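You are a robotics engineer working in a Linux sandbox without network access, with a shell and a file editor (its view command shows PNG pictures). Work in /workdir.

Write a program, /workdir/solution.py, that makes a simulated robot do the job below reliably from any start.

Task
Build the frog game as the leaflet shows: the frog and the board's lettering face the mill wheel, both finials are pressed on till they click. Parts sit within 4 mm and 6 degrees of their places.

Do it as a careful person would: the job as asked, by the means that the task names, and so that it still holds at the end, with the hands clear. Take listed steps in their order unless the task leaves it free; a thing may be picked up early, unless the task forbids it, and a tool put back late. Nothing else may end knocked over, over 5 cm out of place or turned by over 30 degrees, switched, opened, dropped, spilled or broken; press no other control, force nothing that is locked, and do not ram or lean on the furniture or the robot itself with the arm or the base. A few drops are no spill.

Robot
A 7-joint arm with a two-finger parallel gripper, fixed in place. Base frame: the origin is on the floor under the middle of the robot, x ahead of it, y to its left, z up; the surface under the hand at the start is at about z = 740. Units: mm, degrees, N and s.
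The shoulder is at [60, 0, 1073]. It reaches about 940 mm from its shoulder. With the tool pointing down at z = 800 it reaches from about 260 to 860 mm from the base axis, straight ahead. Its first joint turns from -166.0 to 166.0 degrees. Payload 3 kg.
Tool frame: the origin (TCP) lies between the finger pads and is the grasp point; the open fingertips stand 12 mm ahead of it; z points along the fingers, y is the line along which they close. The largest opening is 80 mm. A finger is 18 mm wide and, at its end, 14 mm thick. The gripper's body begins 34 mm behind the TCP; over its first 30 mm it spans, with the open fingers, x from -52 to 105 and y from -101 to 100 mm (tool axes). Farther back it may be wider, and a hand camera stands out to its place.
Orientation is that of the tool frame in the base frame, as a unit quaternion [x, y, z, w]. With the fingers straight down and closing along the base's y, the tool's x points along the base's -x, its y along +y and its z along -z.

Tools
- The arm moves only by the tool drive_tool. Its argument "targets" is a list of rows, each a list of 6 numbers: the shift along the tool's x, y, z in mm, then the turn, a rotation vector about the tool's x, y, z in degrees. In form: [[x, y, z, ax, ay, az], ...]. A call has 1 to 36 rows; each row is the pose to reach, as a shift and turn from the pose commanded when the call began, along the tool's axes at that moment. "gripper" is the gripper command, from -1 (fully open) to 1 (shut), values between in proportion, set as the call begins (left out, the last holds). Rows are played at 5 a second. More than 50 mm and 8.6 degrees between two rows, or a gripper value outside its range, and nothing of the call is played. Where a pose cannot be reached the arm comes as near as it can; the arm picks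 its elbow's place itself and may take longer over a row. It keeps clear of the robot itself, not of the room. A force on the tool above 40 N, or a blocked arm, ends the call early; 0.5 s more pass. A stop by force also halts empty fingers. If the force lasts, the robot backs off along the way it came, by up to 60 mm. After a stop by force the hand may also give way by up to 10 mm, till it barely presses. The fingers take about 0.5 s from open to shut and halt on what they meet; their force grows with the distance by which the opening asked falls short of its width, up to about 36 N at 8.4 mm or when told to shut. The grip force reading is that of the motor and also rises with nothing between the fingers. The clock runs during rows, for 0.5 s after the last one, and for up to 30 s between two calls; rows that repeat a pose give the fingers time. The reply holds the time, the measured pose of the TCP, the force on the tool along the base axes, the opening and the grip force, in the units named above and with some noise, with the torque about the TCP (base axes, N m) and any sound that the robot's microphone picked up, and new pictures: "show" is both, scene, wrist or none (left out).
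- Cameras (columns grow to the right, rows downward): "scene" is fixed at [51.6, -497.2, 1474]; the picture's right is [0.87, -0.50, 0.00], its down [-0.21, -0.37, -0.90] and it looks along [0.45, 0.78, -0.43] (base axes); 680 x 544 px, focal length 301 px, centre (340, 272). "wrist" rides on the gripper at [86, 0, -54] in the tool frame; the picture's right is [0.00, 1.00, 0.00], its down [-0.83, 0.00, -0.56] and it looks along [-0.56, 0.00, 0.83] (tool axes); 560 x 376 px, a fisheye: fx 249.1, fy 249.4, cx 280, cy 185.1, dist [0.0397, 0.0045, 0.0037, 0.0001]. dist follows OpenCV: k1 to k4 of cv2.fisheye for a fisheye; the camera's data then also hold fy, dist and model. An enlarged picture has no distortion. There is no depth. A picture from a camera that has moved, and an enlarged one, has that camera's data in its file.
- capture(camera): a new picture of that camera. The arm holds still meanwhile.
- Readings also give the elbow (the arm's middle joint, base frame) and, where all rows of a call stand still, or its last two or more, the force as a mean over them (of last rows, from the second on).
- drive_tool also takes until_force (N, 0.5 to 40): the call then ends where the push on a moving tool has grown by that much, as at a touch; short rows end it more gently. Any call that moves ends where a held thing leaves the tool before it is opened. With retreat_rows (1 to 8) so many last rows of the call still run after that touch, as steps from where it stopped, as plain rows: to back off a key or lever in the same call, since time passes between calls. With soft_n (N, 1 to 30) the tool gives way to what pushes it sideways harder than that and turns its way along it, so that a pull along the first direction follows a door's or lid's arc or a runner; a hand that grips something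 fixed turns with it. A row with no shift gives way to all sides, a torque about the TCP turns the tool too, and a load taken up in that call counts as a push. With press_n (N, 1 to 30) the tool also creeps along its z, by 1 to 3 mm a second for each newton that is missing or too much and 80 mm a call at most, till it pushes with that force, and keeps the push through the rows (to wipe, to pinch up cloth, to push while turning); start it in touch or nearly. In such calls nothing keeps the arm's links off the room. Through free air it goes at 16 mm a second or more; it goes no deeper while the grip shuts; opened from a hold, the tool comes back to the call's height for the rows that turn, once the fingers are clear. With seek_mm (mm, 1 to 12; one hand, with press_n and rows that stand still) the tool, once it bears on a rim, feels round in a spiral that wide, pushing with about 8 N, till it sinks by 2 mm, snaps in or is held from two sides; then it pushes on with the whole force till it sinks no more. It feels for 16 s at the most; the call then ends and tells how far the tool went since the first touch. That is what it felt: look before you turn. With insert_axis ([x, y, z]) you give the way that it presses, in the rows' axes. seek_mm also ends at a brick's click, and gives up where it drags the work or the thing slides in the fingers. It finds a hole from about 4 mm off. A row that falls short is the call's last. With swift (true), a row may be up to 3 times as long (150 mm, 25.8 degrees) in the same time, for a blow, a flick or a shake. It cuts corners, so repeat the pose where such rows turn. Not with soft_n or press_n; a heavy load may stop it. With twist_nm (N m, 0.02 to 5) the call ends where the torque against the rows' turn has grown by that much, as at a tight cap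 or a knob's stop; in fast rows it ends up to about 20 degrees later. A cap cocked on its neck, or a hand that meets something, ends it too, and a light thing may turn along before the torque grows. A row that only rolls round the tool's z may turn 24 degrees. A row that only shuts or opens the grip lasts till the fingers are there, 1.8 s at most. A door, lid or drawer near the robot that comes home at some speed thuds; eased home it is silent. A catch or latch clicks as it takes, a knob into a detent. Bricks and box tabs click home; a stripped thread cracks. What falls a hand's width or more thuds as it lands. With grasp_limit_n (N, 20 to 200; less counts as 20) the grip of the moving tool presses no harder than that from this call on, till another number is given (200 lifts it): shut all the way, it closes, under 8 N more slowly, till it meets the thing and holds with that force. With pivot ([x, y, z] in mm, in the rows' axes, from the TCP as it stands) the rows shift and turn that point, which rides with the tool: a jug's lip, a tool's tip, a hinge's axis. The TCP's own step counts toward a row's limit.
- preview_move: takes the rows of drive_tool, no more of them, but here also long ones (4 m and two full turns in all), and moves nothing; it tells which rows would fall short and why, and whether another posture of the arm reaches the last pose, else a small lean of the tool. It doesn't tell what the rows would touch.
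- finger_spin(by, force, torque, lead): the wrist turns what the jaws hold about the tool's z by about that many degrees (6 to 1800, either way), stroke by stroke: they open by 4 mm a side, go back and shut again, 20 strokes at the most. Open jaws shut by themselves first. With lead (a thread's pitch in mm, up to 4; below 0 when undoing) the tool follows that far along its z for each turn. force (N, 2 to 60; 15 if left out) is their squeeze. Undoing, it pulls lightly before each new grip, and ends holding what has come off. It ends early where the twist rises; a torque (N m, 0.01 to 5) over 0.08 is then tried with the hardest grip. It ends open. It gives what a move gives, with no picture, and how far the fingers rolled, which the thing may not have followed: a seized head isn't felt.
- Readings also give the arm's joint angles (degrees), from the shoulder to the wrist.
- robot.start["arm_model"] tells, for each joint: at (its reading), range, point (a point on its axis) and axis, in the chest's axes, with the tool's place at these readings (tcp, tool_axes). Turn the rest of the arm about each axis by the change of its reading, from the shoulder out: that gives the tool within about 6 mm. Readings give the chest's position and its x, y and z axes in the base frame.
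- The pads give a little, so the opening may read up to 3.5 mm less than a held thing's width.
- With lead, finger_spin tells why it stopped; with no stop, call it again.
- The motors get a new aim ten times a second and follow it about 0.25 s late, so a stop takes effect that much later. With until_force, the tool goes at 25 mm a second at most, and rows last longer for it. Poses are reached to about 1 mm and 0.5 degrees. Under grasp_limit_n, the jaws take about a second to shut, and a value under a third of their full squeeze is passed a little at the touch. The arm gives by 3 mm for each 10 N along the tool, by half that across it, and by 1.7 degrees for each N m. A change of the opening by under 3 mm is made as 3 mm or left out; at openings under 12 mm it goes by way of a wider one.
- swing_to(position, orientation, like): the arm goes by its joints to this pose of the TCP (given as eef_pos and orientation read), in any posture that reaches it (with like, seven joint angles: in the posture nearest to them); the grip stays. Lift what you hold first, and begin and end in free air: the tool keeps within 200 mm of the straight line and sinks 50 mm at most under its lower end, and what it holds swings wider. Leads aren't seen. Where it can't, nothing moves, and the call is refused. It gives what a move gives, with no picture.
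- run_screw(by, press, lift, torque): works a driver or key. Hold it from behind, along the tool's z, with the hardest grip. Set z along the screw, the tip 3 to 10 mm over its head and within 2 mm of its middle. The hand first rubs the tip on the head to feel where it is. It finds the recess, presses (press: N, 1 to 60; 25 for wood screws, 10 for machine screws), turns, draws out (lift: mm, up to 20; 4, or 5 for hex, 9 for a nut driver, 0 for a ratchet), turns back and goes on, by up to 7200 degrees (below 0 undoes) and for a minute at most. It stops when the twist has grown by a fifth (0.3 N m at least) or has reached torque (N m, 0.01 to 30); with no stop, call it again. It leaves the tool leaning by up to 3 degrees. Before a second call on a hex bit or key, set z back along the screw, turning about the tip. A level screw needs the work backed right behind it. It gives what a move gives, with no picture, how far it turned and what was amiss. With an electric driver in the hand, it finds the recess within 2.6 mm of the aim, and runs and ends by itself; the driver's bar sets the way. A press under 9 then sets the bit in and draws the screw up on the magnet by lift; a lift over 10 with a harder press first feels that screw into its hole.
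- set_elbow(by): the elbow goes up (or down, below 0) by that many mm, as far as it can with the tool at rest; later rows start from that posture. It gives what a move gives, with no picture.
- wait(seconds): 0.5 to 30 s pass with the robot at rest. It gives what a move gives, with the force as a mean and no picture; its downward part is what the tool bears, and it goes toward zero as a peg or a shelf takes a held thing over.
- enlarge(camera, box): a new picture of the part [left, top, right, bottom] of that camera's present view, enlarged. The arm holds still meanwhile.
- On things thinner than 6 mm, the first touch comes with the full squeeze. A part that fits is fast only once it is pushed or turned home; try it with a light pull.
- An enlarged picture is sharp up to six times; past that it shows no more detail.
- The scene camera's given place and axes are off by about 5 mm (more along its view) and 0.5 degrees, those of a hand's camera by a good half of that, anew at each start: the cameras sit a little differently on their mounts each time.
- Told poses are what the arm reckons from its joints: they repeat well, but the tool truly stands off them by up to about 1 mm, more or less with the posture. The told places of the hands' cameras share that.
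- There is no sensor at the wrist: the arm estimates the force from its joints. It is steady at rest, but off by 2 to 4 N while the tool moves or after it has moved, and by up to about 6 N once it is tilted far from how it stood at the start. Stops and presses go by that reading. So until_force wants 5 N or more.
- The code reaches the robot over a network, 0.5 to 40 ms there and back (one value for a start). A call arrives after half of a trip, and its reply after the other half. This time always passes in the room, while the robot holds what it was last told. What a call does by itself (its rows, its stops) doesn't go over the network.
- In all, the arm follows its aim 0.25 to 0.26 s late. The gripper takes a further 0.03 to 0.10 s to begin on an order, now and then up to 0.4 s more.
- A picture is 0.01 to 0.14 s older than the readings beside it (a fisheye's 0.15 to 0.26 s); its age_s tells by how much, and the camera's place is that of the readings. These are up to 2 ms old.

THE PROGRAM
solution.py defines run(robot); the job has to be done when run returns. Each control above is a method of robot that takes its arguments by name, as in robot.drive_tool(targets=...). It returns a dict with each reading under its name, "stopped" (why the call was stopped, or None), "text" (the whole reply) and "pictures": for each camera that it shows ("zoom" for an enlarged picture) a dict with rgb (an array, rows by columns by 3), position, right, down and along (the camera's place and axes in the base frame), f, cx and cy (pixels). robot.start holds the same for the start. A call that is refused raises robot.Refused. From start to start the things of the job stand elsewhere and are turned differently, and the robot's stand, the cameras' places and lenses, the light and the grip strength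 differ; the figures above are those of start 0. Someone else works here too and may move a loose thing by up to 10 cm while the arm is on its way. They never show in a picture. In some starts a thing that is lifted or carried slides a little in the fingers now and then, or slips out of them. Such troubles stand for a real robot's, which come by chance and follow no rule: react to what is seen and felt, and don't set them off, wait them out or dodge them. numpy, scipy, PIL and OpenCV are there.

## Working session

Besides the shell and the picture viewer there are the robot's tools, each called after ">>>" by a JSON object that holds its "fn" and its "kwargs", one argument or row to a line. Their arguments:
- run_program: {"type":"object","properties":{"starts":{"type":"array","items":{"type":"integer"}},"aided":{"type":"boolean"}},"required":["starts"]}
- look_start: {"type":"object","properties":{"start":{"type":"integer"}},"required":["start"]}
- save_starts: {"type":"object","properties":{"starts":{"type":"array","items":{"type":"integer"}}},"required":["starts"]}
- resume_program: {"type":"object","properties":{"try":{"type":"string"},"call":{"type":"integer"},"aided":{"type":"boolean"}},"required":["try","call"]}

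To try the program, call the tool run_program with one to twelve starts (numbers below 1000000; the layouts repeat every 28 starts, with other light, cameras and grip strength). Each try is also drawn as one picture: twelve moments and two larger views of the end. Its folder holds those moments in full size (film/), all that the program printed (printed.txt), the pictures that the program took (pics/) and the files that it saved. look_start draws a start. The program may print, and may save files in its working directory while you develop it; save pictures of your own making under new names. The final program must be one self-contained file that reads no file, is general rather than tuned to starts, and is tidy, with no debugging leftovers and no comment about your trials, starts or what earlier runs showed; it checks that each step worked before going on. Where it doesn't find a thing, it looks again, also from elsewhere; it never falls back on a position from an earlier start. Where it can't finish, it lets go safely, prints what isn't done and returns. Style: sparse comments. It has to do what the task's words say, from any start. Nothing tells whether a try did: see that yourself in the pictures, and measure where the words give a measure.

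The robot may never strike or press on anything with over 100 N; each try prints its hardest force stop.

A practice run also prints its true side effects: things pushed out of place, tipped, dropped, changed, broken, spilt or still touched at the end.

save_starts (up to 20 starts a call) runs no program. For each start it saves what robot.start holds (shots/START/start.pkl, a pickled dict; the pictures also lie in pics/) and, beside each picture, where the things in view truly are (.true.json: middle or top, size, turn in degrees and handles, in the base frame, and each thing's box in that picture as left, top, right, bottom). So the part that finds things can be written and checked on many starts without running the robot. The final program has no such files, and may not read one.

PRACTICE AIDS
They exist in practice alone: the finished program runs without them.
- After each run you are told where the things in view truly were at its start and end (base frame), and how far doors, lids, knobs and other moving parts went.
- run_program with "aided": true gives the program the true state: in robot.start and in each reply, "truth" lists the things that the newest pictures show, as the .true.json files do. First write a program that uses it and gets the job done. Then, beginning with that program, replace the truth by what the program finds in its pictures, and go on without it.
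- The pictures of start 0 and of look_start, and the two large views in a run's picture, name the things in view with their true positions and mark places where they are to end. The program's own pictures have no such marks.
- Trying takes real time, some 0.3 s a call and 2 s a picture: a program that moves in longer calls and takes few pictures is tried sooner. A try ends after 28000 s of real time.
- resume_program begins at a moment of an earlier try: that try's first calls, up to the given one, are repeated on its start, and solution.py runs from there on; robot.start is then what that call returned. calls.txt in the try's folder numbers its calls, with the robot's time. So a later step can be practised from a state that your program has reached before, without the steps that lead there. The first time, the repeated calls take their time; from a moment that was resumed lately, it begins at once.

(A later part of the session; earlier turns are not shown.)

```bash
cd /workdir && cat src/d_kinematics.py src/e_arm.py src/f_scene.py
```

```text
# ---------------------------------------------------------------- the arm


class Trouble(Exception):
    """A step did not go as planned."""
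    weight = 1


class Impasse(Trouble):
    """A trouble that trying again will hardly mend."""
    weight = 4


class Kinematics:
    def __init__(self, start):
        model = start["arm_model"]
        chest = frame(start["chest position"], np.array(start["chest axes"]).T)
        self.at = np.array(model["at"])
        self.limits = np.array(model["range"]).T
        self.points = apply(chest, model["point"])
        self.axes = unit(np.array(model["axis"]) @ chest[:3, :3].T)
        self.tool = chest @ frame(model["tcp"], Rotation.from_matrix(np.array(model["tool_axes"]).T).as_matrix())
        self.shoulder = self.points[0]

    def forward(self, q):
        """Tool poses, joint points and joint axes for rows of joint angles."""
        T = np.tile(np.eye(4), (len(q), 1, 1))
        points, axes = [], []
        for point, axis, turn in zip(self.points, self.axes, np.radians(q - self.at).T):
            points.append(T[:, :3, :3] @ point + T[:, :3, 3])
            axes.append(T[:, :3, :3] @ axis)
            K, turn = np.cross(np.eye(3), axis), turn[:, None, None]
            step = np.tile(np.eye(4), (len(q), 1, 1))
            step[:, :3, :3] += np.sin(turn) * K + (1 - np.cos(turn)) * (K @ K)
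            step[:, :3, 3] = point - step[:, :3, :3] @ point
            T = T @ step
        return T @ self.tool, np.stack(points, 1), np.stack(axes, 1)

    def inverse(self, goals, seeds=None):
        """Joint angles with the elbow up, and a cost that is infinite where a goal is out of reach."""
        goals = np.array(goals)
        low, high = self.limits[0] + 7, self.limits[1] - 7
        low[3], high[3] = 33, self.limits[1, 3] - 3
        if seeds is None:
            R = goals[:, :3, :3] @ DOWN[:3, :3]
            azimuth = heading([R[:, 0, 0] + R[:, 1, 1], R[:, 1, 0] - R[:, 0, 1]])
            q = np.tile([0.0, 25, 0, 110, 0, 45, 0], (len(goals), 1))
            q[:, 0] = heading((goals[:, :3, 3] - 200 * goals[:, :3, 2] - self.shoulder).T)
            centre = self.limits[:, 6].mean()
            q[:, 6] = (q[:, 0] - azimuth - centre + 180) % 360 - 180 + centre
        else:
            q = np.broadcast_to(seeds, (len(goals), 7)).astype(float)
        freedom = np.array([1, 1, 0.05, 1, 1, 1, 1])
        for _ in range(30):
            q = np.clip(q, low, high)
            T, points, axes = self.forward(q)
            turn = Rotation.from_matrix(goals[:, :3, :3] @ T[:, :3, :3].transpose(0, 2, 1)).as_rotvec()
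            error = np.c_[(goals[:, :3, 3] - T[:, :3, 3]) / 300, turn]
            missed = norm(error, axis=1)
            if missed.max() < 1e-3:
                break
            Jt = np.concatenate([np.cross(axes, T[:, None, :3, 3] - points) / 300, axes], axis=2)
            free = Jt * freedom[:, None]
            pull = np.linalg.solve(Jt.transpose(0, 2, 1) @ free + 1e-3 * np.eye(6), error[..., None])
            step = np.degrees(free @ pull)[..., 0]
            q = q + step / np.maximum(1, abs(step).max(1, keepdims=True) / 25)
        q = np.clip(q, low, high)
        cramped = np.maximum(0, 1 - np.minimum(q - low, high - q) / 20)
        return q, np.where(missed < 2e-3, np.sum(cramped ** 2, axis=1), np.inf)


class Arm:
    def __init__(self, robot):
        self.robot, self.kinematics, self.camera = robot, Kinematics(robot.start), Camera()
        self.clicks = 0
        self.note(robot.start)
        self.lens = robot.capture(camera="wrist")["pictures"]["wrist"]
        self.mount = inv(self.pose) @ camera_pose(self.lens)
        self.fixed = View(robot.start["pictures"]["scene"], Camera())

    def note(self, reply):
        self.pose = frame(reply["eef_pos"], Rotation.from_quat(reply["orientation"]).as_matrix())
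        self.joints, self.gap = np.array(reply["joint angles"]), reply["finger_gap"]
        self.push, self.stopped = reply["wrist_force"][2], reply["stopped"]
        self.clicks += any(sound in str(reply.get("heard")) for sound in ("snap", "click"))
        self.still, self.picture = False, None
        return not self.stopped

    def follow(self, poses, **options):
        """Plays the poses as rows, measured from where the tool is. True unless it was stopped."""
        origin = self.pose
        for k in range(0, len(poses), 36):
            rows = [untwist(inv(origin) @ T).tolist() for T in poses[k:k + 36]]
            if not self.note(self.robot.drive_tool(targets=rows, **options)):
                return False
            origin = poses[k + len(rows) - 1]
        return True

    def drive(self, goal, step=30, **options):
        return self.follow(line(self.pose, goal, step), **options)

    def rise(self, height, step=30):
        return self.drive(raised(self.pose, height), step)

    def settle(self, goal, heights):
        """Comes down over the goal in steps, each of which makes up for the error of the last."""
        return all(self.drive(raised(goal, height), 5, until_force=9) for height in heights)

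    def swing(self, joints):
        """Goes by the joints, or by rows along the same way where that is refused."""
        for q in np.linspace(self.joints, joints, int(abs(joints - self.joints)[0] / 60) + 2)[1:]:
            way = self.kinematics.forward(np.linspace(self.joints, q, int(abs(q - self.joints).max() / 10) + 2))[0][1:]
            quaternion = Rotation.from_matrix(way[-1][:3, :3]).as_quat()
            try:
                self.note(self.robot.swing_to(position=way[-1][:3, 3].tolist(), orientation=quaternion.tolist(), like=q.tolist()))
            except self.robot.Refused:
                self.follow([T for a, b in zip([self.pose, *way], way) for T in line(a, b, 30)])
            if self.stopped:
                return False
        return True

    def set_gap(self, gap):
        self.follow([self.pose] * 2, gripper=float(np.clip(1 - gap / 40, -1, 1)))

    def rest(self):
        if not self.still:
            self.note(self.robot.wait(seconds=0.5))
            self.still = True

    def as_view(self, picture):
        return View(picture, self.camera, [(gripper_model(round(self.gap)), self.pose)])

    def view(self):
        self.rest()
        self.picture = self.picture or self.robot.capture(camera="wrist")["pictures"]["wrist"]
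        return self.as_view(self.picture)

    def enlarge(self, camera, lens, pose, centre, radius):
        self.rest()
        p = apply(inv(pose), centre)
        half = min(radius * norm(p) / max(p[2], 1), 0.9 * p[2])
        pixels = to_pixels(lens, p + half * np.array([EX, -EX, EY, -EY]))
        low, high = np.maximum(pixels.min(0), 0), np.minimum(pixels.max(0), lens["rgb"].shape[1::-1])
        if angle(p, EZ) < 65 and min(high - low) >= 20:
            return self.robot.enlarge(camera=camera, box=[int(v) for v in (*low, *high)])["pictures"]["zoom"]

    def zoom(self, centre, radius):
        """The hand camera's enlarged view of a ball in the room, or its whole view if that is no better."""
        picture = self.enlarge("wrist", self.lens, self.pose @ self.mount @ self.camera.error, centre, radius)
        return self.as_view(picture) if picture else self.view()

    def watch(self, centre, radius):
        """The same for the fixed camera."""
        fixed = self.fixed
        radius = max(radius, norm(centre - fixed.pose[:3, 3]) / 7)
        picture = self.enlarge("scene", fixed.lens, fixed.pose, centre, radius)
        picture = picture or self.robot.capture(camera="scene")["pictures"]["scene"]
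        return View(picture, fixed.camera, self.body(self.pose, self.joints))

    def body(self, pose, joints):
        """The hand and the links as placed models."""
        _, (p,), (axes,) = self.kinematics.forward(joints[None])
        bulge = p[5] + 78 * axes[5]
        rods = [(p[1] - 700 * EZ, p[1], 85), (p[1], p[2], 72), (p[5] - 360 * axes[4], p[5], 68), (p[5], p[6], 62),
                (bulge - 200 * axes[4], bulge, 58), *((p[k] - 55 * axes[k], p[k] + 55 * axes[k], 72) for k in (1, 3))]
        links = [(ROD, shift(*a) @ onto(EZ, b - a) @ shift(z=-r) @ np.diag([r, r, norm(b - a) + 2 * r, 1])) for a, b, r in rods]
        return [(hand_model(round(self.gap)), pose), *links]


# ---------------------------------------------------------------- the scene


@dataclass
class Place:
    stand: "Thing"  # None on the bench
    local: np.ndarray
    depth: float  # how far a part goes down from the first touch
    cost: float = 0.0

    @property
    def pose(self):
        return self.stand.pose @ self.local if self.stand else self.local

    def settled(self, model):
        """The pose in which the model comes to rest when it is let go here."""
        return self.pose if self.stand else levelled(model, self.local, bottom(model, self.local))


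class Thing:
    """Its pose is kept relative to what carries it, and is None while it has to be looked for."""

    def __init__(self, kind, seat=None, carrier=None, local=None):
        self.kind, self.model, self.name, self.seat = kind, kind.model, kind.name, seat
        self.carrier, self.local, self.gripped, self.hint = carrier, local, None, None
        self.clicked = self.detour = self.fallen = self.read = False
        self.views, self.bound_for, self.regrips = [], [], 0

    @property
    def seated(self):
        return self.carrier is self.seat.stand

    @property
    def done(self):
        return self.seated and (self.clicked or self.kind is not FINIAL)

    @property
    def pose(self):
        base = SAME if self.carrier is None else self.carrier.pose
        return None if base is None or self.local is None else base @ self.local

    @property
    def middle(self):
        return apply(self.pose, self.model.middle)

    def put(self, pose, carrier=None):
        self.carrier, self.local = carrier, self.kind.usual(pose) if carrier is None else inv(carrier.pose) @ pose

    def lose(self):
        if self.pose is not None:
            self.hint = self.middle
        self.fallen |= self.carrier is not None
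        self.carrier, self.local, self.read = None, None, False


class Scene:
    def __init__(self, arm):
        self.arm = arm
        self.table, self.rack, self.holder, self.leaflet = self.fixtures = [Thing(k) for k in (TABLE, RACK, HOLDER, LEAFLET)]

        def seat(x, y, z, depth):
            return Place(self.table, shift(x, y, DECK + z), depth)

        posts = [Thing(POST, seat(s * 132.1, 92.1, -19, 19), self.holder, shift(s * 30 - 25, 25, 6)) for s in SIDES]
        self.parts = [
            Thing(FROG, seat(0, 39.2, 0, 6)),
            Thing(WHEEL, seat(0, -54, 22, 12)),
            *(Thing(HOOP, seat(s * 80, -54, -20, 20), self.holder, shift(s * 45, -30, 6)) for s in (1, -1)),
            *posts,
            Thing(BACK, seat(0, 92.1, 0, 95), self.rack, shift(-52, 0, 8) @ rz(90)),
            *(Thing(SIDE, seat(s * 132.2, 0, 0, 95), self.rack, shift(26 - s * 26, 0, 8)) for s in SIDES),
            *(Thing(FINIAL, Place(post, shift(z=115), 10)) for post in posts),
        ]
        self.slots = [(p.kind, Place(p.carrier, p.local, 17)) for p in self.parts if p.carrier is self.holder]
        racked = ([(BACK, shift(y=y) @ rz(90)) for y in (0, -55, 55)] + [(SIDE, shift(y=y)) for y in (0, -25, 25)]
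                  + [(SIDE, shift(0, y - 40, 85.5) @ rx(-90)) for y in (-55, 55)]
                  + [(BACK, shift(0, y, 125.2) @ rz(90) @ ry(s * 90) @ shift(z=-50)) for y in (-55, 55) for s in SIDES])
        self.slots += [(kind, Place(self.rack, shift(x, 0, 8) @ rz(a) @ T, 19))
                       for kind, T in racked for x in (-52, 0, 52) for a in (0, 180)]
        self.ground = []

    def known(self, *without):
        return [t for t in self.fixtures + self.parts if t.pose is not None and t not in without]

    def held(self):
        return next((p for p in self.parts if p.carrier is self.arm), None)

    def due(self):
        """The first part in the leaflet's order that is not yet in place."""
        return next((p for p in self.parts if not p.done), None)

    def is_empty(self, stand):
        return stand.kind in (RACK, HOLDER) and all(p.carrier is not stand for p in self.parts)

    def screens(self, *without):
        return [(t.model, t.pose) for t in self.known(*without)]

    def outline(self, thing):
        """The model to look for, with what a stand still holds, and the things that may hide it."""
        load = [p for p in self.parts if p.carrier is thing and thing is not self.table]
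        model = joined([(thing.model, SAME), *((p.model, p.local) for p in load)]) if load else thing.model
        return model, self.screens(thing, *load)

    def floor(self, point, without=None):
        """The height of what a thing would lie on there."""
        for stand, height in ((self.table, DECK), (self.holder, HOLDER.model.high[2]), (self.rack, 8)):
            if stand in self.known(without) and all(abs(apply(inv(stand.pose), point)[:2]) < stand.model.high[:2]):
                return stand.pose[2, 3] + height
        return BENCH_Z if self.table.pose is None else self.table.pose[2, 3]

    def align_cameras(self, overview):
        """Learns how the fixed camera sits, from its view of what the hand's camera has found."""
        model = joined(self.screens(self.leaflet))
        offsets = grid(30, 2) @ overview.pose[:3, :3].T
        guess = rank(model, [SAME], offsets, [overview], (), 2)[0][1]
        overview.camera.calibrated = align(overview, model, SAME, (), (6, 6, 12, 0.6, 0.6, 0.6), guess)

    def side_views(self, centre, radius, stand=None):
        """The fixed camera's view, if it can be used, brought in line with a stand that was just measured."""
        views = [self.arm.watch(centre, radius)] if self.arm.fixed.camera.calibrated else []
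        if views and stand:
            model, screens = self.outline(stand)
            align(views[0], model, stand.pose, screens, (0.1, 0.1, 0.1, 0.08, 0.08, 0.01))
        return views

    def close_ups(self, part, stand=None):
        radius = part.model.radius + 12
        return [self.arm.zoom(part.middle, radius), *self.side_views(part.middle, radius, stand)]

    def sightings(self, thing, centre, radius):
        """Where the thing may lie, by its colour, and how far off each of those points it may be."""
        view, (colour, width, height, spread) = self.arm.view(), thing.kind.patch
        eye, points = view.pose[:3, 3], []
        for p in blobs(view, colour, BENCH_Z + height, width, centre, radius, 4, self.outline(thing)[1]):
            ray = [p + (eye - p) * k / (eye - p)[2] - height * EZ for k in range(int(DECK), -1, -2)]
            points.append((next((q for q in ray if q[2] < self.floor(q, thing) + 2), ray[-1]), spread))
        if thing in self.fixtures:
            points.append((centre, 120))
        return [(np.r_[p[:2], self.floor(p, thing)], reach) for p, reach in points]

    def spot(self, thing, centre, radius, least=SEEN):
        """Looks for the thing about the centre, from where the hand is."""
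        (model, screens), best = self.outline(thing), Fit(None)
        for point, reach in self.sightings(thing, centre, radius):
            if best.merit < SURE:
                view = self.arm.view() if thing in self.fixtures else self.arm.zoom(point + 15 * EZ, model.radius + reach + 15)
                found = search(model, [shift(*point) @ resting(model, turn) for turn in thing.kind.lies], reach, [view], screens)
                if found.merit > best.merit and found.count > 30 and self.vacant(thing, found.pose):
                    best = found
        if best.merit > least:
            thing.put(best.pose)
            self.ground += list(apply(best.pose, thing.model.hull)[:, :2])
        return best.merit > least

    def spot_in_slot(self, part, places, views):
        """Sees whether a part that fell stands in one of the places."""
        model, screens, fits = part.model, self.screens(part), []
        for place in places:
            slides = np.outer(range(-28, 29, 2) if place.stand is self.rack else [0], place.stand.pose[:3, 1])
            pivot = frame(raised(place.pose, 8)[:3, 3], place.stand.pose[:3, :3])
            leans = [turn(a) for turn in (rx, ry) for a in range(-15, 16, 3)]
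            poses = [pivot @ lean @ inv(pivot) @ place.pose @ turn for lean in leans for turn in part.kind.alike]
            T = rank(model, poses, slides, views, screens, 2)[0][1]
            fits.append(fit(model, T, views, (1, 1, 0.5, 2, 2, 1), screens, pivot))
        found, place = max(zip(fits, places), key=lambda pair: pair[0].evidence)
        if found.merit > SEEN + 0.05 and found.count > 60:
            part.put(found.pose, place.stand)

    def identify(self, part, poses, views):
        """Settles how a part that fell lies, from rough poses and close views from several sides."""
        model, screens, middle = part.model, self.screens(part), apply(poses[0], part.model.middle)
        rests = [shift(*middle[:2], floor) @ resting(model, turn) for turn in part.kind.lies + part.kind.falls
                 for floor in {self.floor(middle + step) for step in grid(30, 30)}]
        flat = search(model, rests, 15 + 0.5 * model.radius, views, screens)
        fits = [best_of(model, starts, views, screens) for starts in (poses, [flat.pose])]
        found = self.rest(part, max(fits, key=lambda f: f.evidence * (0.2 + self.alone(part, f.pose))), views)
        if found.merit > FAINT and found.evidence > 35 and self.alone(part, found.pose):
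            part.put(found.pose)
            part.views, part.fallen = views, True
        return part.pose is not None

    def rest(self, part, aslant, views):
        """The fit of the part lying flat, unless the views clearly favour the one aslant."""
        flat = levelled(part.model, part.kind.usual(aslant.pose), self.floor(apply(aslant.pose, part.model.middle)))
        found = fit(part.model, flat, views, LEVEL, self.screens(part))
        return aslant if aslant.evidence > 1.2 * found.evidence else found

    def alone(self, thing, pose):
        return all(norm(apply(pose, thing.model.middle) - t.middle) > 12 for t in self.known(thing) if t.kind is thing.kind)

    def vacant(self, thing, pose):
        others = [t for t in self.known(thing) if t.carrier is not thing]
        return self.alone(thing, pose) and all(distance(thing.model, pose, t.model, t.pose, 0) > -5 for t in others)

    def refresh(self):
        """Follows up things under the hand that are no longer where they were. True if there were any."""
        moved, view = False, self.arm.view()
        for thing in self.known(self.leaflet):
            model, screens = self.outline(thing)
            if not (thing.carrier or self.is_empty(thing) or thing.fallen) and angle(view.pose[:3, 3] - thing.middle, EZ) < 55:
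                before, found = thing.pose, fit(model, thing.pose, [view], LEVEL, screens)
                if found.count > 30 and (found.merit < SEEN or apart(before, found.pose)[0] > 6):
                    moved |= self.spot(thing, thing.middle, 150 + model.radius, SURE) and apart(before, thing.pose)[0] > 4
        return moved

    def measure(self, part):
        """Takes a close look at a part that is about to be gripped. False if it lies otherwise than was thought."""
        view, before, screens = self.arm.zoom(part.middle, part.model.radius + 12), part.pose, self.screens(part)
        if part.carrier:
            self.measure_stand(part.carrier, view)
        sigma = (1, 1, 0.1, 0.1, 0.1, 2) if part.carrier else (8, 8, 0.1, 0.1, 0.1, 15)
        if part.fallen:
            views = [view, *part.views]
            part.put(self.rest(part, fit(part.model, before, views, FREE, screens), views).pose)
        found = fit(part.model, part.pose, [view], sigma, screens)
        if found.merit < SURE and not part.carrier:
            turned = search(part.model, [before], 12, [view], screens)
            found = turned if turned.evidence > 1.25 * found.evidence else found
        if found.merit < (FAINT if part.kind is POST and not part.carrier else part.kind.faintest):
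            part.lose()
            raise Trouble("it is not where it was")
        part.put(found.pose, part.carrier)
        return apart(before, part.pose)[1] < 8

    def measure_held(self, part, stand=None):
        """Sees how the part sits between the fingers. False if it has moved there and can't be seen well."""
        hand, model, screens, views = self.arm.pose, part.model, self.screens(part), self.close_ups(part, stand)
        chunky = part.kind in (FROG, WHEEL, FINIAL)
        firm = (0.7, 0.7, 0.5, 4, 4, 4) if chunky else (0.5, 0.6, 0.4, 2.5 if part.kind is HOOP else 0.5, 0.6, 0.8)
        kept = fit(model, hand @ part.gripped, views, firm, screens, hand)
        across = part.local[1, :3]
        square = across * [1, 1, 0] if part.kind is FINIAL and abs(across[2]) < 0.7 else nearest_axis(across)
        rolls = {"hoop": range(-24, 25, 8), "corner post": (-8, -4, 0, 4, 8)}.get(part.name, [0])
        starts = [rx(a) @ part.local for a in rolls]
        starts += [onto(part.local[:3, :3] @ square, EY) @ part.local] * int(angle(across, square) > 4)
        turned = [hand @ ry(s * a) @ start for s in SIDES for a in (1, 4, 8, 13, 19, 27, 37, 50) for start in starts]
        pivot = hand @ ry(heading([-hand[2, 2], -hand[2, 0]]))
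        slides = lattice([-9, 0, -6], [10, 1, 16], 3) if chunky else lattice([-18, 0, -6], [19, 1, 31], 3)
        slid = rank(model, turned, slides.reshape(-1, 3) @ pivot[:3, :3].T, views, screens, 3)
        loose = np.maximum(firm, (1.5, 0, 4, min(max(rolls), 6), 4, 0))
        best = max((fit(model, T, views, loose, screens, pivot) for _, T in [(0, part.pose), *slid[:5]]), key=lambda f: f.evidence)
        moved = best.evidence > 1.3 * kept.evidence
        if moved:
            part.gripped = inv(hand) @ best.pose
        part.put((best if moved else kept).pose, self.arm)
        return chunky or not moved or any(self.exposure(part, hand, view) > 0.2 for view in views[1:])

    def exposure(self, part, hand, view):
        """How well the view would show the held part from the side."""
        T = hand @ part.local
        share = view.shows(apply(T, part.model.wire), self.screens(part)).mean()
        return share * abs(unit(hand[:3, 3] - view.pose[:3, 3]) @ hand[:3, 1])

    def measure_stand(self, stand, view):
        model, screens = self.outline(stand)
        sigma = (1, 1, 0.2, 1, 1, 1.5) if stand.kind is POST else LEVEL
        found = fit(model, stand.pose, [self.arm.view(), view], sigma, screens, stand.pose)
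        if found.merit < 0.25:
            if self.is_empty(stand):
                self.slots = [(kind, place) for kind, place in self.slots if place.stand is not stand]
            else:
                (stand.carrier or stand).lose()
            raise Trouble(f"the {stand.name} is not where it was")
        stand.put(found.pose, stand.carrier)

    def confirm(self, part, views):
        """1 if the views clearly show the part in its seat, a half if faintly, else 0."""
        seat, screens = part.seat.pose, self.screens(part)
        spins = [rx(a) for a in range(0, 90, 15)] if part.kind is WHEEL else [SAME]
        found = max((fit(part.model, seat @ spin, views, (1, 1, 1, 3, 3, 3), screens) for spin in spins), key=lambda f: f.merit)
        off = norm(apply(found.pose, part.model.middle) - apply(seat, part.model.middle))
        axes = {"mill wheel": [0], "finial": [2]}.get(part.name, [0, 2])
        if found.merit < part.kind.faintest or off > 3.5 or any(angle(found.pose[:3, k], seat[:3, k]) > 5 for k in axes):
            return 0
        return 1 if found.merit > part.kind.faintest + 0.13 else 0.5

    def lettering(self, board):
        """The contrast where the lettering should be; 0 if that place can't be seen."""
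        points, contrast = apply(board.pose, lattice((-80, -4.5, 62), (81, -4, 86), 2).reshape(-1, 3)), 0
        for view in self.close_ups(board):
            seen = view.shows(points, self.screens(board))
            if seen.mean() > 0.4 and angle(board.middle - view.pose[:3, 3], board.pose[:3, 1]) < 75:
                ground, letters = np.percentile(sample(view.rgb, view.project(points[seen])[None])[..., 0], [25, 90])
                contrast = max(contrast, letters / max(ground, 1))
        return contrast

    def clearings(self, part):
        points = self.table.pose[:3, 3] + grid(600, 20)
        inside, free = self.inland(points), self.elbow_room(part, points)
        score = np.minimum(free, 150) - 0.15 * abs(norm(points[:, :2], axis=1) - 560)
        found = []
        for k in np.argsort(-score):
            p = points[k]
            if inside[k] > 0.2 * part.model.radius and free[k] > 45 and self.floor(p) == p[2]:
                found += [p] * all(norm(p - other) > 70 for other in found)
        return found[:3]

    def is_free(self, part, place):
        return all(distance(part.model, place.pose, *other, 15) >= 15 for other in self.screens(part, place.stand))

    def free_slots(self, part):
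        return [p for kind, p in self.slots if kind is part.kind and p.stand.pose is not None and self.is_free(part, p)]

    def stopovers(self, part):
        """Places where the part can be put down; those where it could topple cost more."""
        rests = [resting(part.model, turn) for turn in part.kind.stands]
        places = [Place(None, shift(*p) @ T, 0, 3 + 0.1 * top(part.model, T)) for p in self.clearings(part) for T in rests]
        slots = [] if part.kind is POST and part.detour else self.free_slots(part)
        return slots + [p for p in places if self.is_free(part, p)]

    def inland(self, points):
        """How far the points lie within the ground that things were seen to stand on."""
        bounds = ConvexHull(self.ground).equations
        return -(points[..., :2] @ bounds[:, :2].T + bounds[:, 2]).max(-1)

    def elbow_room(self, part, points):
        return KDTree(np.vstack([apply(T, model.wire)[:, :2] for model, T in self.screens(part)])).query(points[..., :2])[0]

    def headroom(self, path, margin):
        """How far over each pose the hand and its load clear everything; below zero where they may sink."""
        part = self.held()
        body = np.vstack([hand_model(round(self.arm.gap)).wire[::5], *([apply(part.local, part.model.wire[::2])] if part else [])])
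        points = np.vstack([apply(T, body) for T in path])
        rises = [model.headroom(apply(inv(T), points), T[2, :3], margin) for model, T in self.screens(part)]
        return np.max([BENCH_Z + 45 - points[:, 2], *rises], axis=0).reshape(len(path), -1).max(1)

    def room(self, hand, T, things, limit):
        """Distances from the hand at that pose to the bench and to each of the things."""
        return np.array([bottom(hand, T) - BENCH_Z, *(distance(hand, T, *thing, limit) for thing in things)]).clip(None, limit)
```

```bash
cd /workdir && sed -n 1,330p src/g_build.py
```

```text
# ---------------------------------------------------------------- the job

HOVER = 55.0
LEEWAY = 80.0  # how early a carried part rises, in case something is moved into its way
LETTERED = 1.7
PATIENCE = 1450  # seconds of computing after which the job is given up


@dataclass
class Move:
    grip: Grip
    place: Place
    cost: float


class Builder:
    def __init__(self, robot):
        self.arm = Arm(robot)
        self.scene = Scene(self.arm)
        self.kinematics = self.arm.kinematics
        self.lookouts, self.album = [], []
        self.upset = False  # whether something may have knocked what is built
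        self.deadline = time.process_time() + PATIENCE

    def must(self, went_well):
        part = self.scene.held()
        if part and self.arm.gap < 3:
            part.lose()
            self.upset = True
            self.arm.set_gap(80 if self.aloft(self.arm.pose)[2, 3] < self.arm.pose[2, 3] + 20 else 20)
            raise Trouble("it slipped out of the fingers")
        if not went_well:
            raise Trouble(f"the arm was stopped: {self.arm.stopped}")

    def aloft(self, T, extra=0.0):
        """The pose over T at which the hand and its load pass over everything on the bench."""
        scene, part = self.scene, self.scene.held()
        skyline = max([BENCH_Z + 135] + [top(t.model, t.pose) for t in scene.known(part, scene.leaflet)])
        lowest = min(bottom(hand_model(80), T), bottom(part.model, T @ part.local) if part else np.inf)
        return raised(T, max(0.0, skyline + 25 + extra - lowest))

    def travel(self, goal):
        """Goes up, and over everything to above the goal."""
        arm = self.arm
        seeds = np.array([arm.joints, self.kinematics.inverse([goal])[0][0]])
        for extra, inward in ((0, 0), (25, 0), (25, 30), (60, 30), (110, 60), (160, 120), (230, 120)):
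            ends = [self.aloft(T, extra) for T in (arm.pose, goal)]
            ends = [shift(*-inward * unit(T[:3, 3] * [1, 1, 0])) @ T if norm(T[:2, 3]) > 550 else T for T in ends]
            joints, cost = self.kinematics.inverse(ends, seeds)
            path = self.kinematics.forward(np.linspace(*joints, 24))[0]
            wanting = self.scene.headroom(path, 20)
            sag = max(self.aloft(T)[2, 3] - T[2, 3] for T in path)
            if np.isfinite(cost[1]) and sag < 10 and wanting.max() <= max(0, wanting[0], wanting[-1]) + 3:
                break
        else:
            return self.carry(self.aloft(goal), 25)
        if ends[0][2, 3] > arm.pose[2, 3] + 3:
            self.must(arm.follow(line(arm.pose, self.aloft(arm.pose), 30) + line(self.aloft(arm.pose), ends[0], 30)))
        self.must(arm.swing(joints[1]))
        if extra:
            self.must(arm.drive(self.aloft(goal)))

    def carry(self, goal, margin=16):
        """Goes to the goal without haste, and no higher than what stands in the way calls for."""
        arm, start = self.arm, self.arm.pose
        joints = np.linspace(arm.joints, self.kinematics.inverse([goal])[0][0], 41)
        turns, ways = self.kinematics.forward(joints)[0], []
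        for bulge in (0, 40, 90, 150, 250):
            path = [frame((1 - s) * start[:3, 3] + s * goal[:3, 3], T[:3, :3]) for s, T in zip(np.linspace(0, 1, 41), turns)]
            for T, inward in zip(path, bulge * np.sin(np.linspace(0, np.pi, 41))):
                T[:2, 3] += np.clip(480 - norm(T[:2, 3]), -inward, inward) * unit(T[:2, 3])
            heights, early = np.array(path)[:, 2, 3], int(40 * LEEWAY / max(apart(start, goal)[0], LEEWAY))
            rise = maximum_filter(heights + self.scene.headroom(path, margin), 2 * early + 1).clip(heights)
            rise = np.minimum(np.maximum.accumulate(rise), np.maximum.accumulate(rise[::-1])[::-1]) - heights
            path = list(map(raised, path, rise))
            missed = np.isinf(self.kinematics.inverse(path, joints)[1]).sum()
            overhang = -self.scene.inland(np.array(path)[:, :3, 3]).clip(None, 0).mean() if self.scene.held() else 0
            ways.append((rise.mean() + overhang + 0.15 * bulge + 40 * missed, path))
        self.must(arm.follow(paced([start, *min(ways, key=lambda way: way[0])[1]], 22)))

    def vantages(self, target, choices, height=1150.0):
        """Reachable tool poses that look at the target, for pairs of a turn and a tilt of the hand."""
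        poses = []
        for turn, tilt in choices:
            R = rz(heading(target - self.kinematics.shoulder) + turn) @ ry(tilt) @ DOWN
            ray = apply(R @ ry(-24), EZ)
            poses.append(shift(*(target + ray * (height - target[2]) / ray[2])) @ R @ shift(*-self.arm.mount[:3, 3]))
        return [T for T, cost in zip(poses, self.kinematics.inverse(poses)[1]) if np.isfinite(cost)]

    def find(self, *things):
        """Looks for those of the things whose place is not known."""
        usual = (self.look_by_colour, self.look_for_news)
        after_fall = (self.look_in_slots, self.look_for_news, self.look_by_colour)
        for thing in things:
            if thing.pose is None and not any(way(thing) for way in (after_fall if thing.fallen else usual)):
                raise Impasse(f"the {thing.name} is nowhere to be seen")

    def look_around(self, target, radius):
        """Enlarged views of a ball in the room from up to three sides."""
        views = []
        for T in self.vantages(target, ((0, 5), (90, 5), (180, 15), (-90, 5), (180, 28), (0, 20), (45, 20), (-45, 20)))[:3]:
            self.travel(T)
            views.append(self.arm.zoom(target, radius))
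        return views

    def look_in_slots(self, part):
        """Looks whether a part has dropped into its seat or a slot below."""
        scene, model = self.scene, part.model
        places = [p for p in [part.seat, *scene.free_slots(part)]
                  if p.stand.pose is not None and norm((apply(p.pose, model.middle) - part.hint)[:2]) < 40]
        views = places and self.look_around(apply(places[0].pose, model.middle), model.radius + 45)
        if views and places[0] is not part.seat:
            scene.spot_in_slot(part, places, views)
        elif views and scene.confirm(part, views):
            part.put(part.seat.pose, part.seat.stand)
        part.fallen = part.pose is None
        return not part.fallen

    def look_for_news(self, part):
        """Looks for a part where the bench is no longer as it was."""
        scene, model = self.scene, part.model
        if not self.album or part in scene.fixtures:
            return False
        changes = [Change(model, view, scene.screens(), *then) for view, then in zip(self.tour(), self.album)]
        for peak in novelties(model, changes, part.hint, 550, 3):
            poses = fillings(model, changes, peak, 120)
            views = self.look_around(apply(poses[0], model.middle), model.radius + 35)
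            if views and scene.identify(part, poses, views):
                return True
        return False

    def look_by_colour(self, thing):
        """Looks for a thing that lies in a usual way: from here, then from elsewhere."""
        scene, arm = self.scene, self.arm
        ahead = apply(rz(heading(arm.pose[:3, 3])), [650, 0, BENCH_Z])
        middle = ahead if scene.table.pose is None else scene.table.pose[:3, 3]
        if thing is scene.leaflet:
            thing.hint = middle + 300 * unit(middle * [1, 1, 0])
        centre, radius = (middle, 560) if thing.hint is None else (thing.hint, 250 + thing.model.radius)
        least = SURE if thing.fallen else SEEN
        if scene.spot(thing, centre, radius, least):
            return True
        sweep = [apply(rz(heading(middle) + a), [r, 0, BENCH_Z]) for a, r in ((0, 680), (-28, 680), (25, 700), (-50, 560))]
        for target in sweep if thing.hint is None else [thing.hint, *sweep]:
            for T in self.vantages(target, ((0, 10), (180, 25), (90, 10), (-90, 10), (0, -10)))[:4 if target is thing.hint else 2]:
                self.travel(T)
                if scene.spot(thing, target, 400, least):
                    return True
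        return False

    def calibrate(self):
        """Views the table from several sides to learn how the camera sits on the hand."""
        arm, table, views = self.arm, self.scene.table, []
        for choices in (((100, 0), (80, 10), (60, 0)), ((180, 25), (140, 25)), ((-100, 0), (-80, 10), (-60, 0)),
                        ((0, -12),), ((0, 18), (0, 8), (0, 0))):
            for T in self.vantages(table.middle, choices, 1130)[:1]:
                self.travel(T)
                views.append(arm.zoom(table.middle, 190))
        pose, strain = calibrate(arm.camera, TABLE.model, table.pose, views)
        if strain > 6:
            arm.camera.error = SAME
            table.lose()
            raise Trouble("the views of the game table don't agree")
        arm.camera.calibrated = True
        table.put(pose)

    def tour(self):
        """Goes round the lookouts, which together see behind everything on the bench."""
        arm, table, views = self.arm, self.scene.table, []
        if not self.lookouts:
            r, a = norm(table.middle[:2]), heading(table.middle)
            for turn, radius, angles in ((0, r - 120, (-35, -8, 22)), (180, min(r + 170, 830), (32, 13, -13, -32))):
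                for b in angles:
                    self.lookouts += self.vantages(apply(rz(a + b), [radius, 0, BENCH_Z]), [(turn, 15), (turn - 25, 15), (turn + 25, 15)])[:1]
        for T in self.lookouts:
            self.travel(T)
            if arm.gap < 75:
                arm.set_gap(80)
            views.append(arm.view())
            self.scene.refresh()
        return views

    def survey(self):
        scene = self.scene
        self.find(scene.table)
        overview = self.arm.watch(scene.table.middle, 380)
        if not self.arm.camera.calibrated:
            self.calibrate()
        self.find(*scene.fixtures, *scene.parts)
        scene.align_cameras(overview)
        self.album = [(view, scene.screens()) for view in self.tour()]
        return True

    def read_board(self, board):
        """Makes sure which face of the back board bears the lettering."""
        scene, hidden = self.scene, []
        for _ in SIDES:
            contrast = scene.lettering(board)
            front = heading(board.pose[:3, 1]) - heading(board.middle - self.kinematics.shoulder)
            for T in self.vantages(board.middle, [(front + a, tilt) for a in (0, 30, -30) for tilt in (-10, 0)])[:2]:
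                if contrast < LETTERED:
                    self.travel(T)
                    scene.refresh()
                    contrast = max(contrast, scene.lettering(board))
            if contrast >= LETTERED:
                board.read = True
                return
            hidden += [board.local] * int(contrast == 0)
            board.local = board.local @ rz(180)
        if len(hidden) != 1:
            raise Trouble("its lettering can't be seen")
        board.local, board.read = hidden[0], True

    def effort(self, poses, lift):
        """The cost of reaching each pose and the one that far above it."""
        if not poses:
            return [], np.zeros(0)
        joints, cost = self.kinematics.inverse(poses)
        return joints, cost + self.kinematics.inverse(list(map(raised, poses, np.broadcast_to(lift, len(poses)))), joints)[1]

    def crowding(self, T, joints, gap, things, least=1.0):
        """The cost of how near the hand and wrist come to things on the way down to the pose."""
        hand, room = hand_model(round(gap)), 12
        for height in (0, 15, 40, 90, 160):
            room = np.minimum(room, self.scene.room(hand, raised(T, height), things, 12))
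            if room.min() < least:
                return np.inf
        _, (points,), (axes,) = self.kinematics.forward(joints[None])
        wrist = np.array([points[5] + k * 55 * axes[5] - back * axes[4] for k in (-1, 0, 1) for back in (0, 90, 180)])
        if any(model.clearance(apply(inv(P), wrist), 70) < 60 + least for model, P in things):
            return np.inf
        return 2 * np.sum((1 - room / 12) ** 2)

    def holds(self, part, pose):
        """The grips that can take the part at that pose, cheap ones first, with the fingertips off the floor."""
        scene, others = self.scene, self.scene.screens(part)
        found = [g for g in part.kind.grips if (T := pose @ g.pose)[2, 2] < -0.55 and abs(T[2, 1]) < 0.5]
        if part.fallen and np.allclose(pose, part.pose):
            found += [g for g in part.kind.righting_grips(pose) if g.at(pose)[2, 2] < -0.5]
        joints, costs = self.effort([g.at(pose) for g in found], HOVER)
        costs += [g.cost for g in found]
        for k in np.argsort(costs)[:np.isfinite(costs).sum()]:
            grip, fingers = found[k], gripper_model(round(found[k].opening))
            least = max(0.0, bottom(part.model, pose) + 2 - bottom(fingers, pose @ grip.pose))
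            for short in np.arange(least, 3.5 if part.kind is WHEEL else 11.5, 2.5):
                if scene.room(fingers, raised(grip.at(pose), short), others, 2).min() >= 1:
                    grip = replace(grip, pose=inv(pose) @ raised(pose @ grip.pose, short), by_tips=short > 7)
                    cost = costs[k] + (short - least) / 3 + self.crowding(grip.at(pose), joints[k], grip.opening, [*others, (part.model, pose)])
                    if np.isfinite(cost):
                        yield replace(grip, cost=cost)
                    break

    def plan(self, part, places, pose=None):
        """A cheap move to one of the places, for the part lying at the pose or else as it is held."""
        held, others = pose is None, self.scene.screens(part)
        options = iter([Grip(inv(part.local), self.arm.gap)]) if held else self.holds(part, pose)
        places = [replace(p, local=p.local @ turn) for p in places for turn in part.kind.alike]
        best = Move(None, None, np.inf)
        while places and not best.grip and (batch := list(itertools.islice(options, 12))):
            pairs = [(g, p, T) for p in places for g in batch if (T := p.pose @ g.pose)[2, 2] < -0.45 and abs(T[2, 1]) < 0.6]
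            joints, costs = self.effort([T for _, _, T in pairs], [p.depth + (10 if held else 25) for _, p, _ in pairs])
            costs += [g.cost + p.cost + 2 * abs(T[2, 1]) for g, p, T in pairs]
            for k in np.argsort(costs)[:300]:
                grip, place, T = pairs[k]
                if costs[k] < best.cost - 0.1:
                    cost = costs[k] + self.crowding(T, joints[k], grip.width + 10, others, -1.5 if held else 1.0)
                    best = min(best, Move(grip, place, cost), key=lambda move: move.cost)
        return best if best.grip else None

    def route(self, part, pose):
        """The next move toward the seat: straight there, or else by way of places for a new grip."""
        direct = self.plan(part, [part.seat], pose)
        if direct and not part.detour:
            return direct
        bound_for, part.bound_for = part.bound_for, []
        if pose is None and (move := self.plan(part, bound_for)):
            return move
        goals, spare = [part.seat], self.scene.stopovers(part)
        for _ in range(3):
            onward = [(p, self.plan(part, goals, p.settled(part.model))) for p in spare]
            goals = [replace(p, cost=p.cost + move.cost) for p, move in onward if move]
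            spare = [p for p, move in onward if not move]
            if move := self.plan(part, goals, pose):
                return move
        return direct

    def share_seats(self, part):
        """Lets twins trade seats if that makes for easier moves."""
        def cost(part, seat):
            move = self.plan(part, [seat], part.pose)
            return move.cost if move else 15

        for twin in self.scene.known(part):
            if twin.kind is part.kind and not twin.seated:
                if cost(part, twin.seat) + cost(twin, part.seat) < cost(part, part.seat) + cost(twin, twin.seat) - 0.5:
                    part.seat, twin.seat = twin.seat, part.seat

    def access(self, part, poses):
        """The cost of gripping the part if others stood at the given poses; None takes one away."""
        kept = {p: (p.carrier, p.local) for p in poses}
        for p in poses:
            p.carrier, p.local = None, poses[p]
        cost = min((grip.cost for grip in itertools.islice(self.holds(part, part.pose), 6)), default=np.inf)
        for p in poses:
            p.carrier, p.local = kept[p]
        return cost

    def pick(self, part, grip):
        arm, scene = self.arm, self.scene
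        self.travel(grip.at(part.pose))
        if scene.refresh():
            return
        self.must(arm.drive(raised(grip.at(part.pose), HOVER), 12, gripper=1 - grip.opening / 40))
        if not scene.measure(part):
            return
        self.must(arm.settle(grip.at(part.pose), (35, 4, 0)))
        if grip.by_tips:
            arm.drive(raised(arm.pose, -6), 1, until_force=6)
            arm.rise(0.8)
        arm.set_gap(0)
        if abs(arm.gap - grip.width) > 3.5:
            arm.set_gap(grip.opening)
            raise Trouble("the fingers did not close on it")
        place = Place(part.carrier, part.local, 0)
        part.put(part.pose @ grip.lean, arm)
        way = 24 * (part.pose[:3, :3] @ nearest_axis(part.pose[2, :3]) if place.stand else EZ)
        part.gripped = gripped = part.local
        fallen, part.fallen = part.fallen, False
        start = arm.pose
        self.must(arm.drive(shift(*way) @ start, 6))
```

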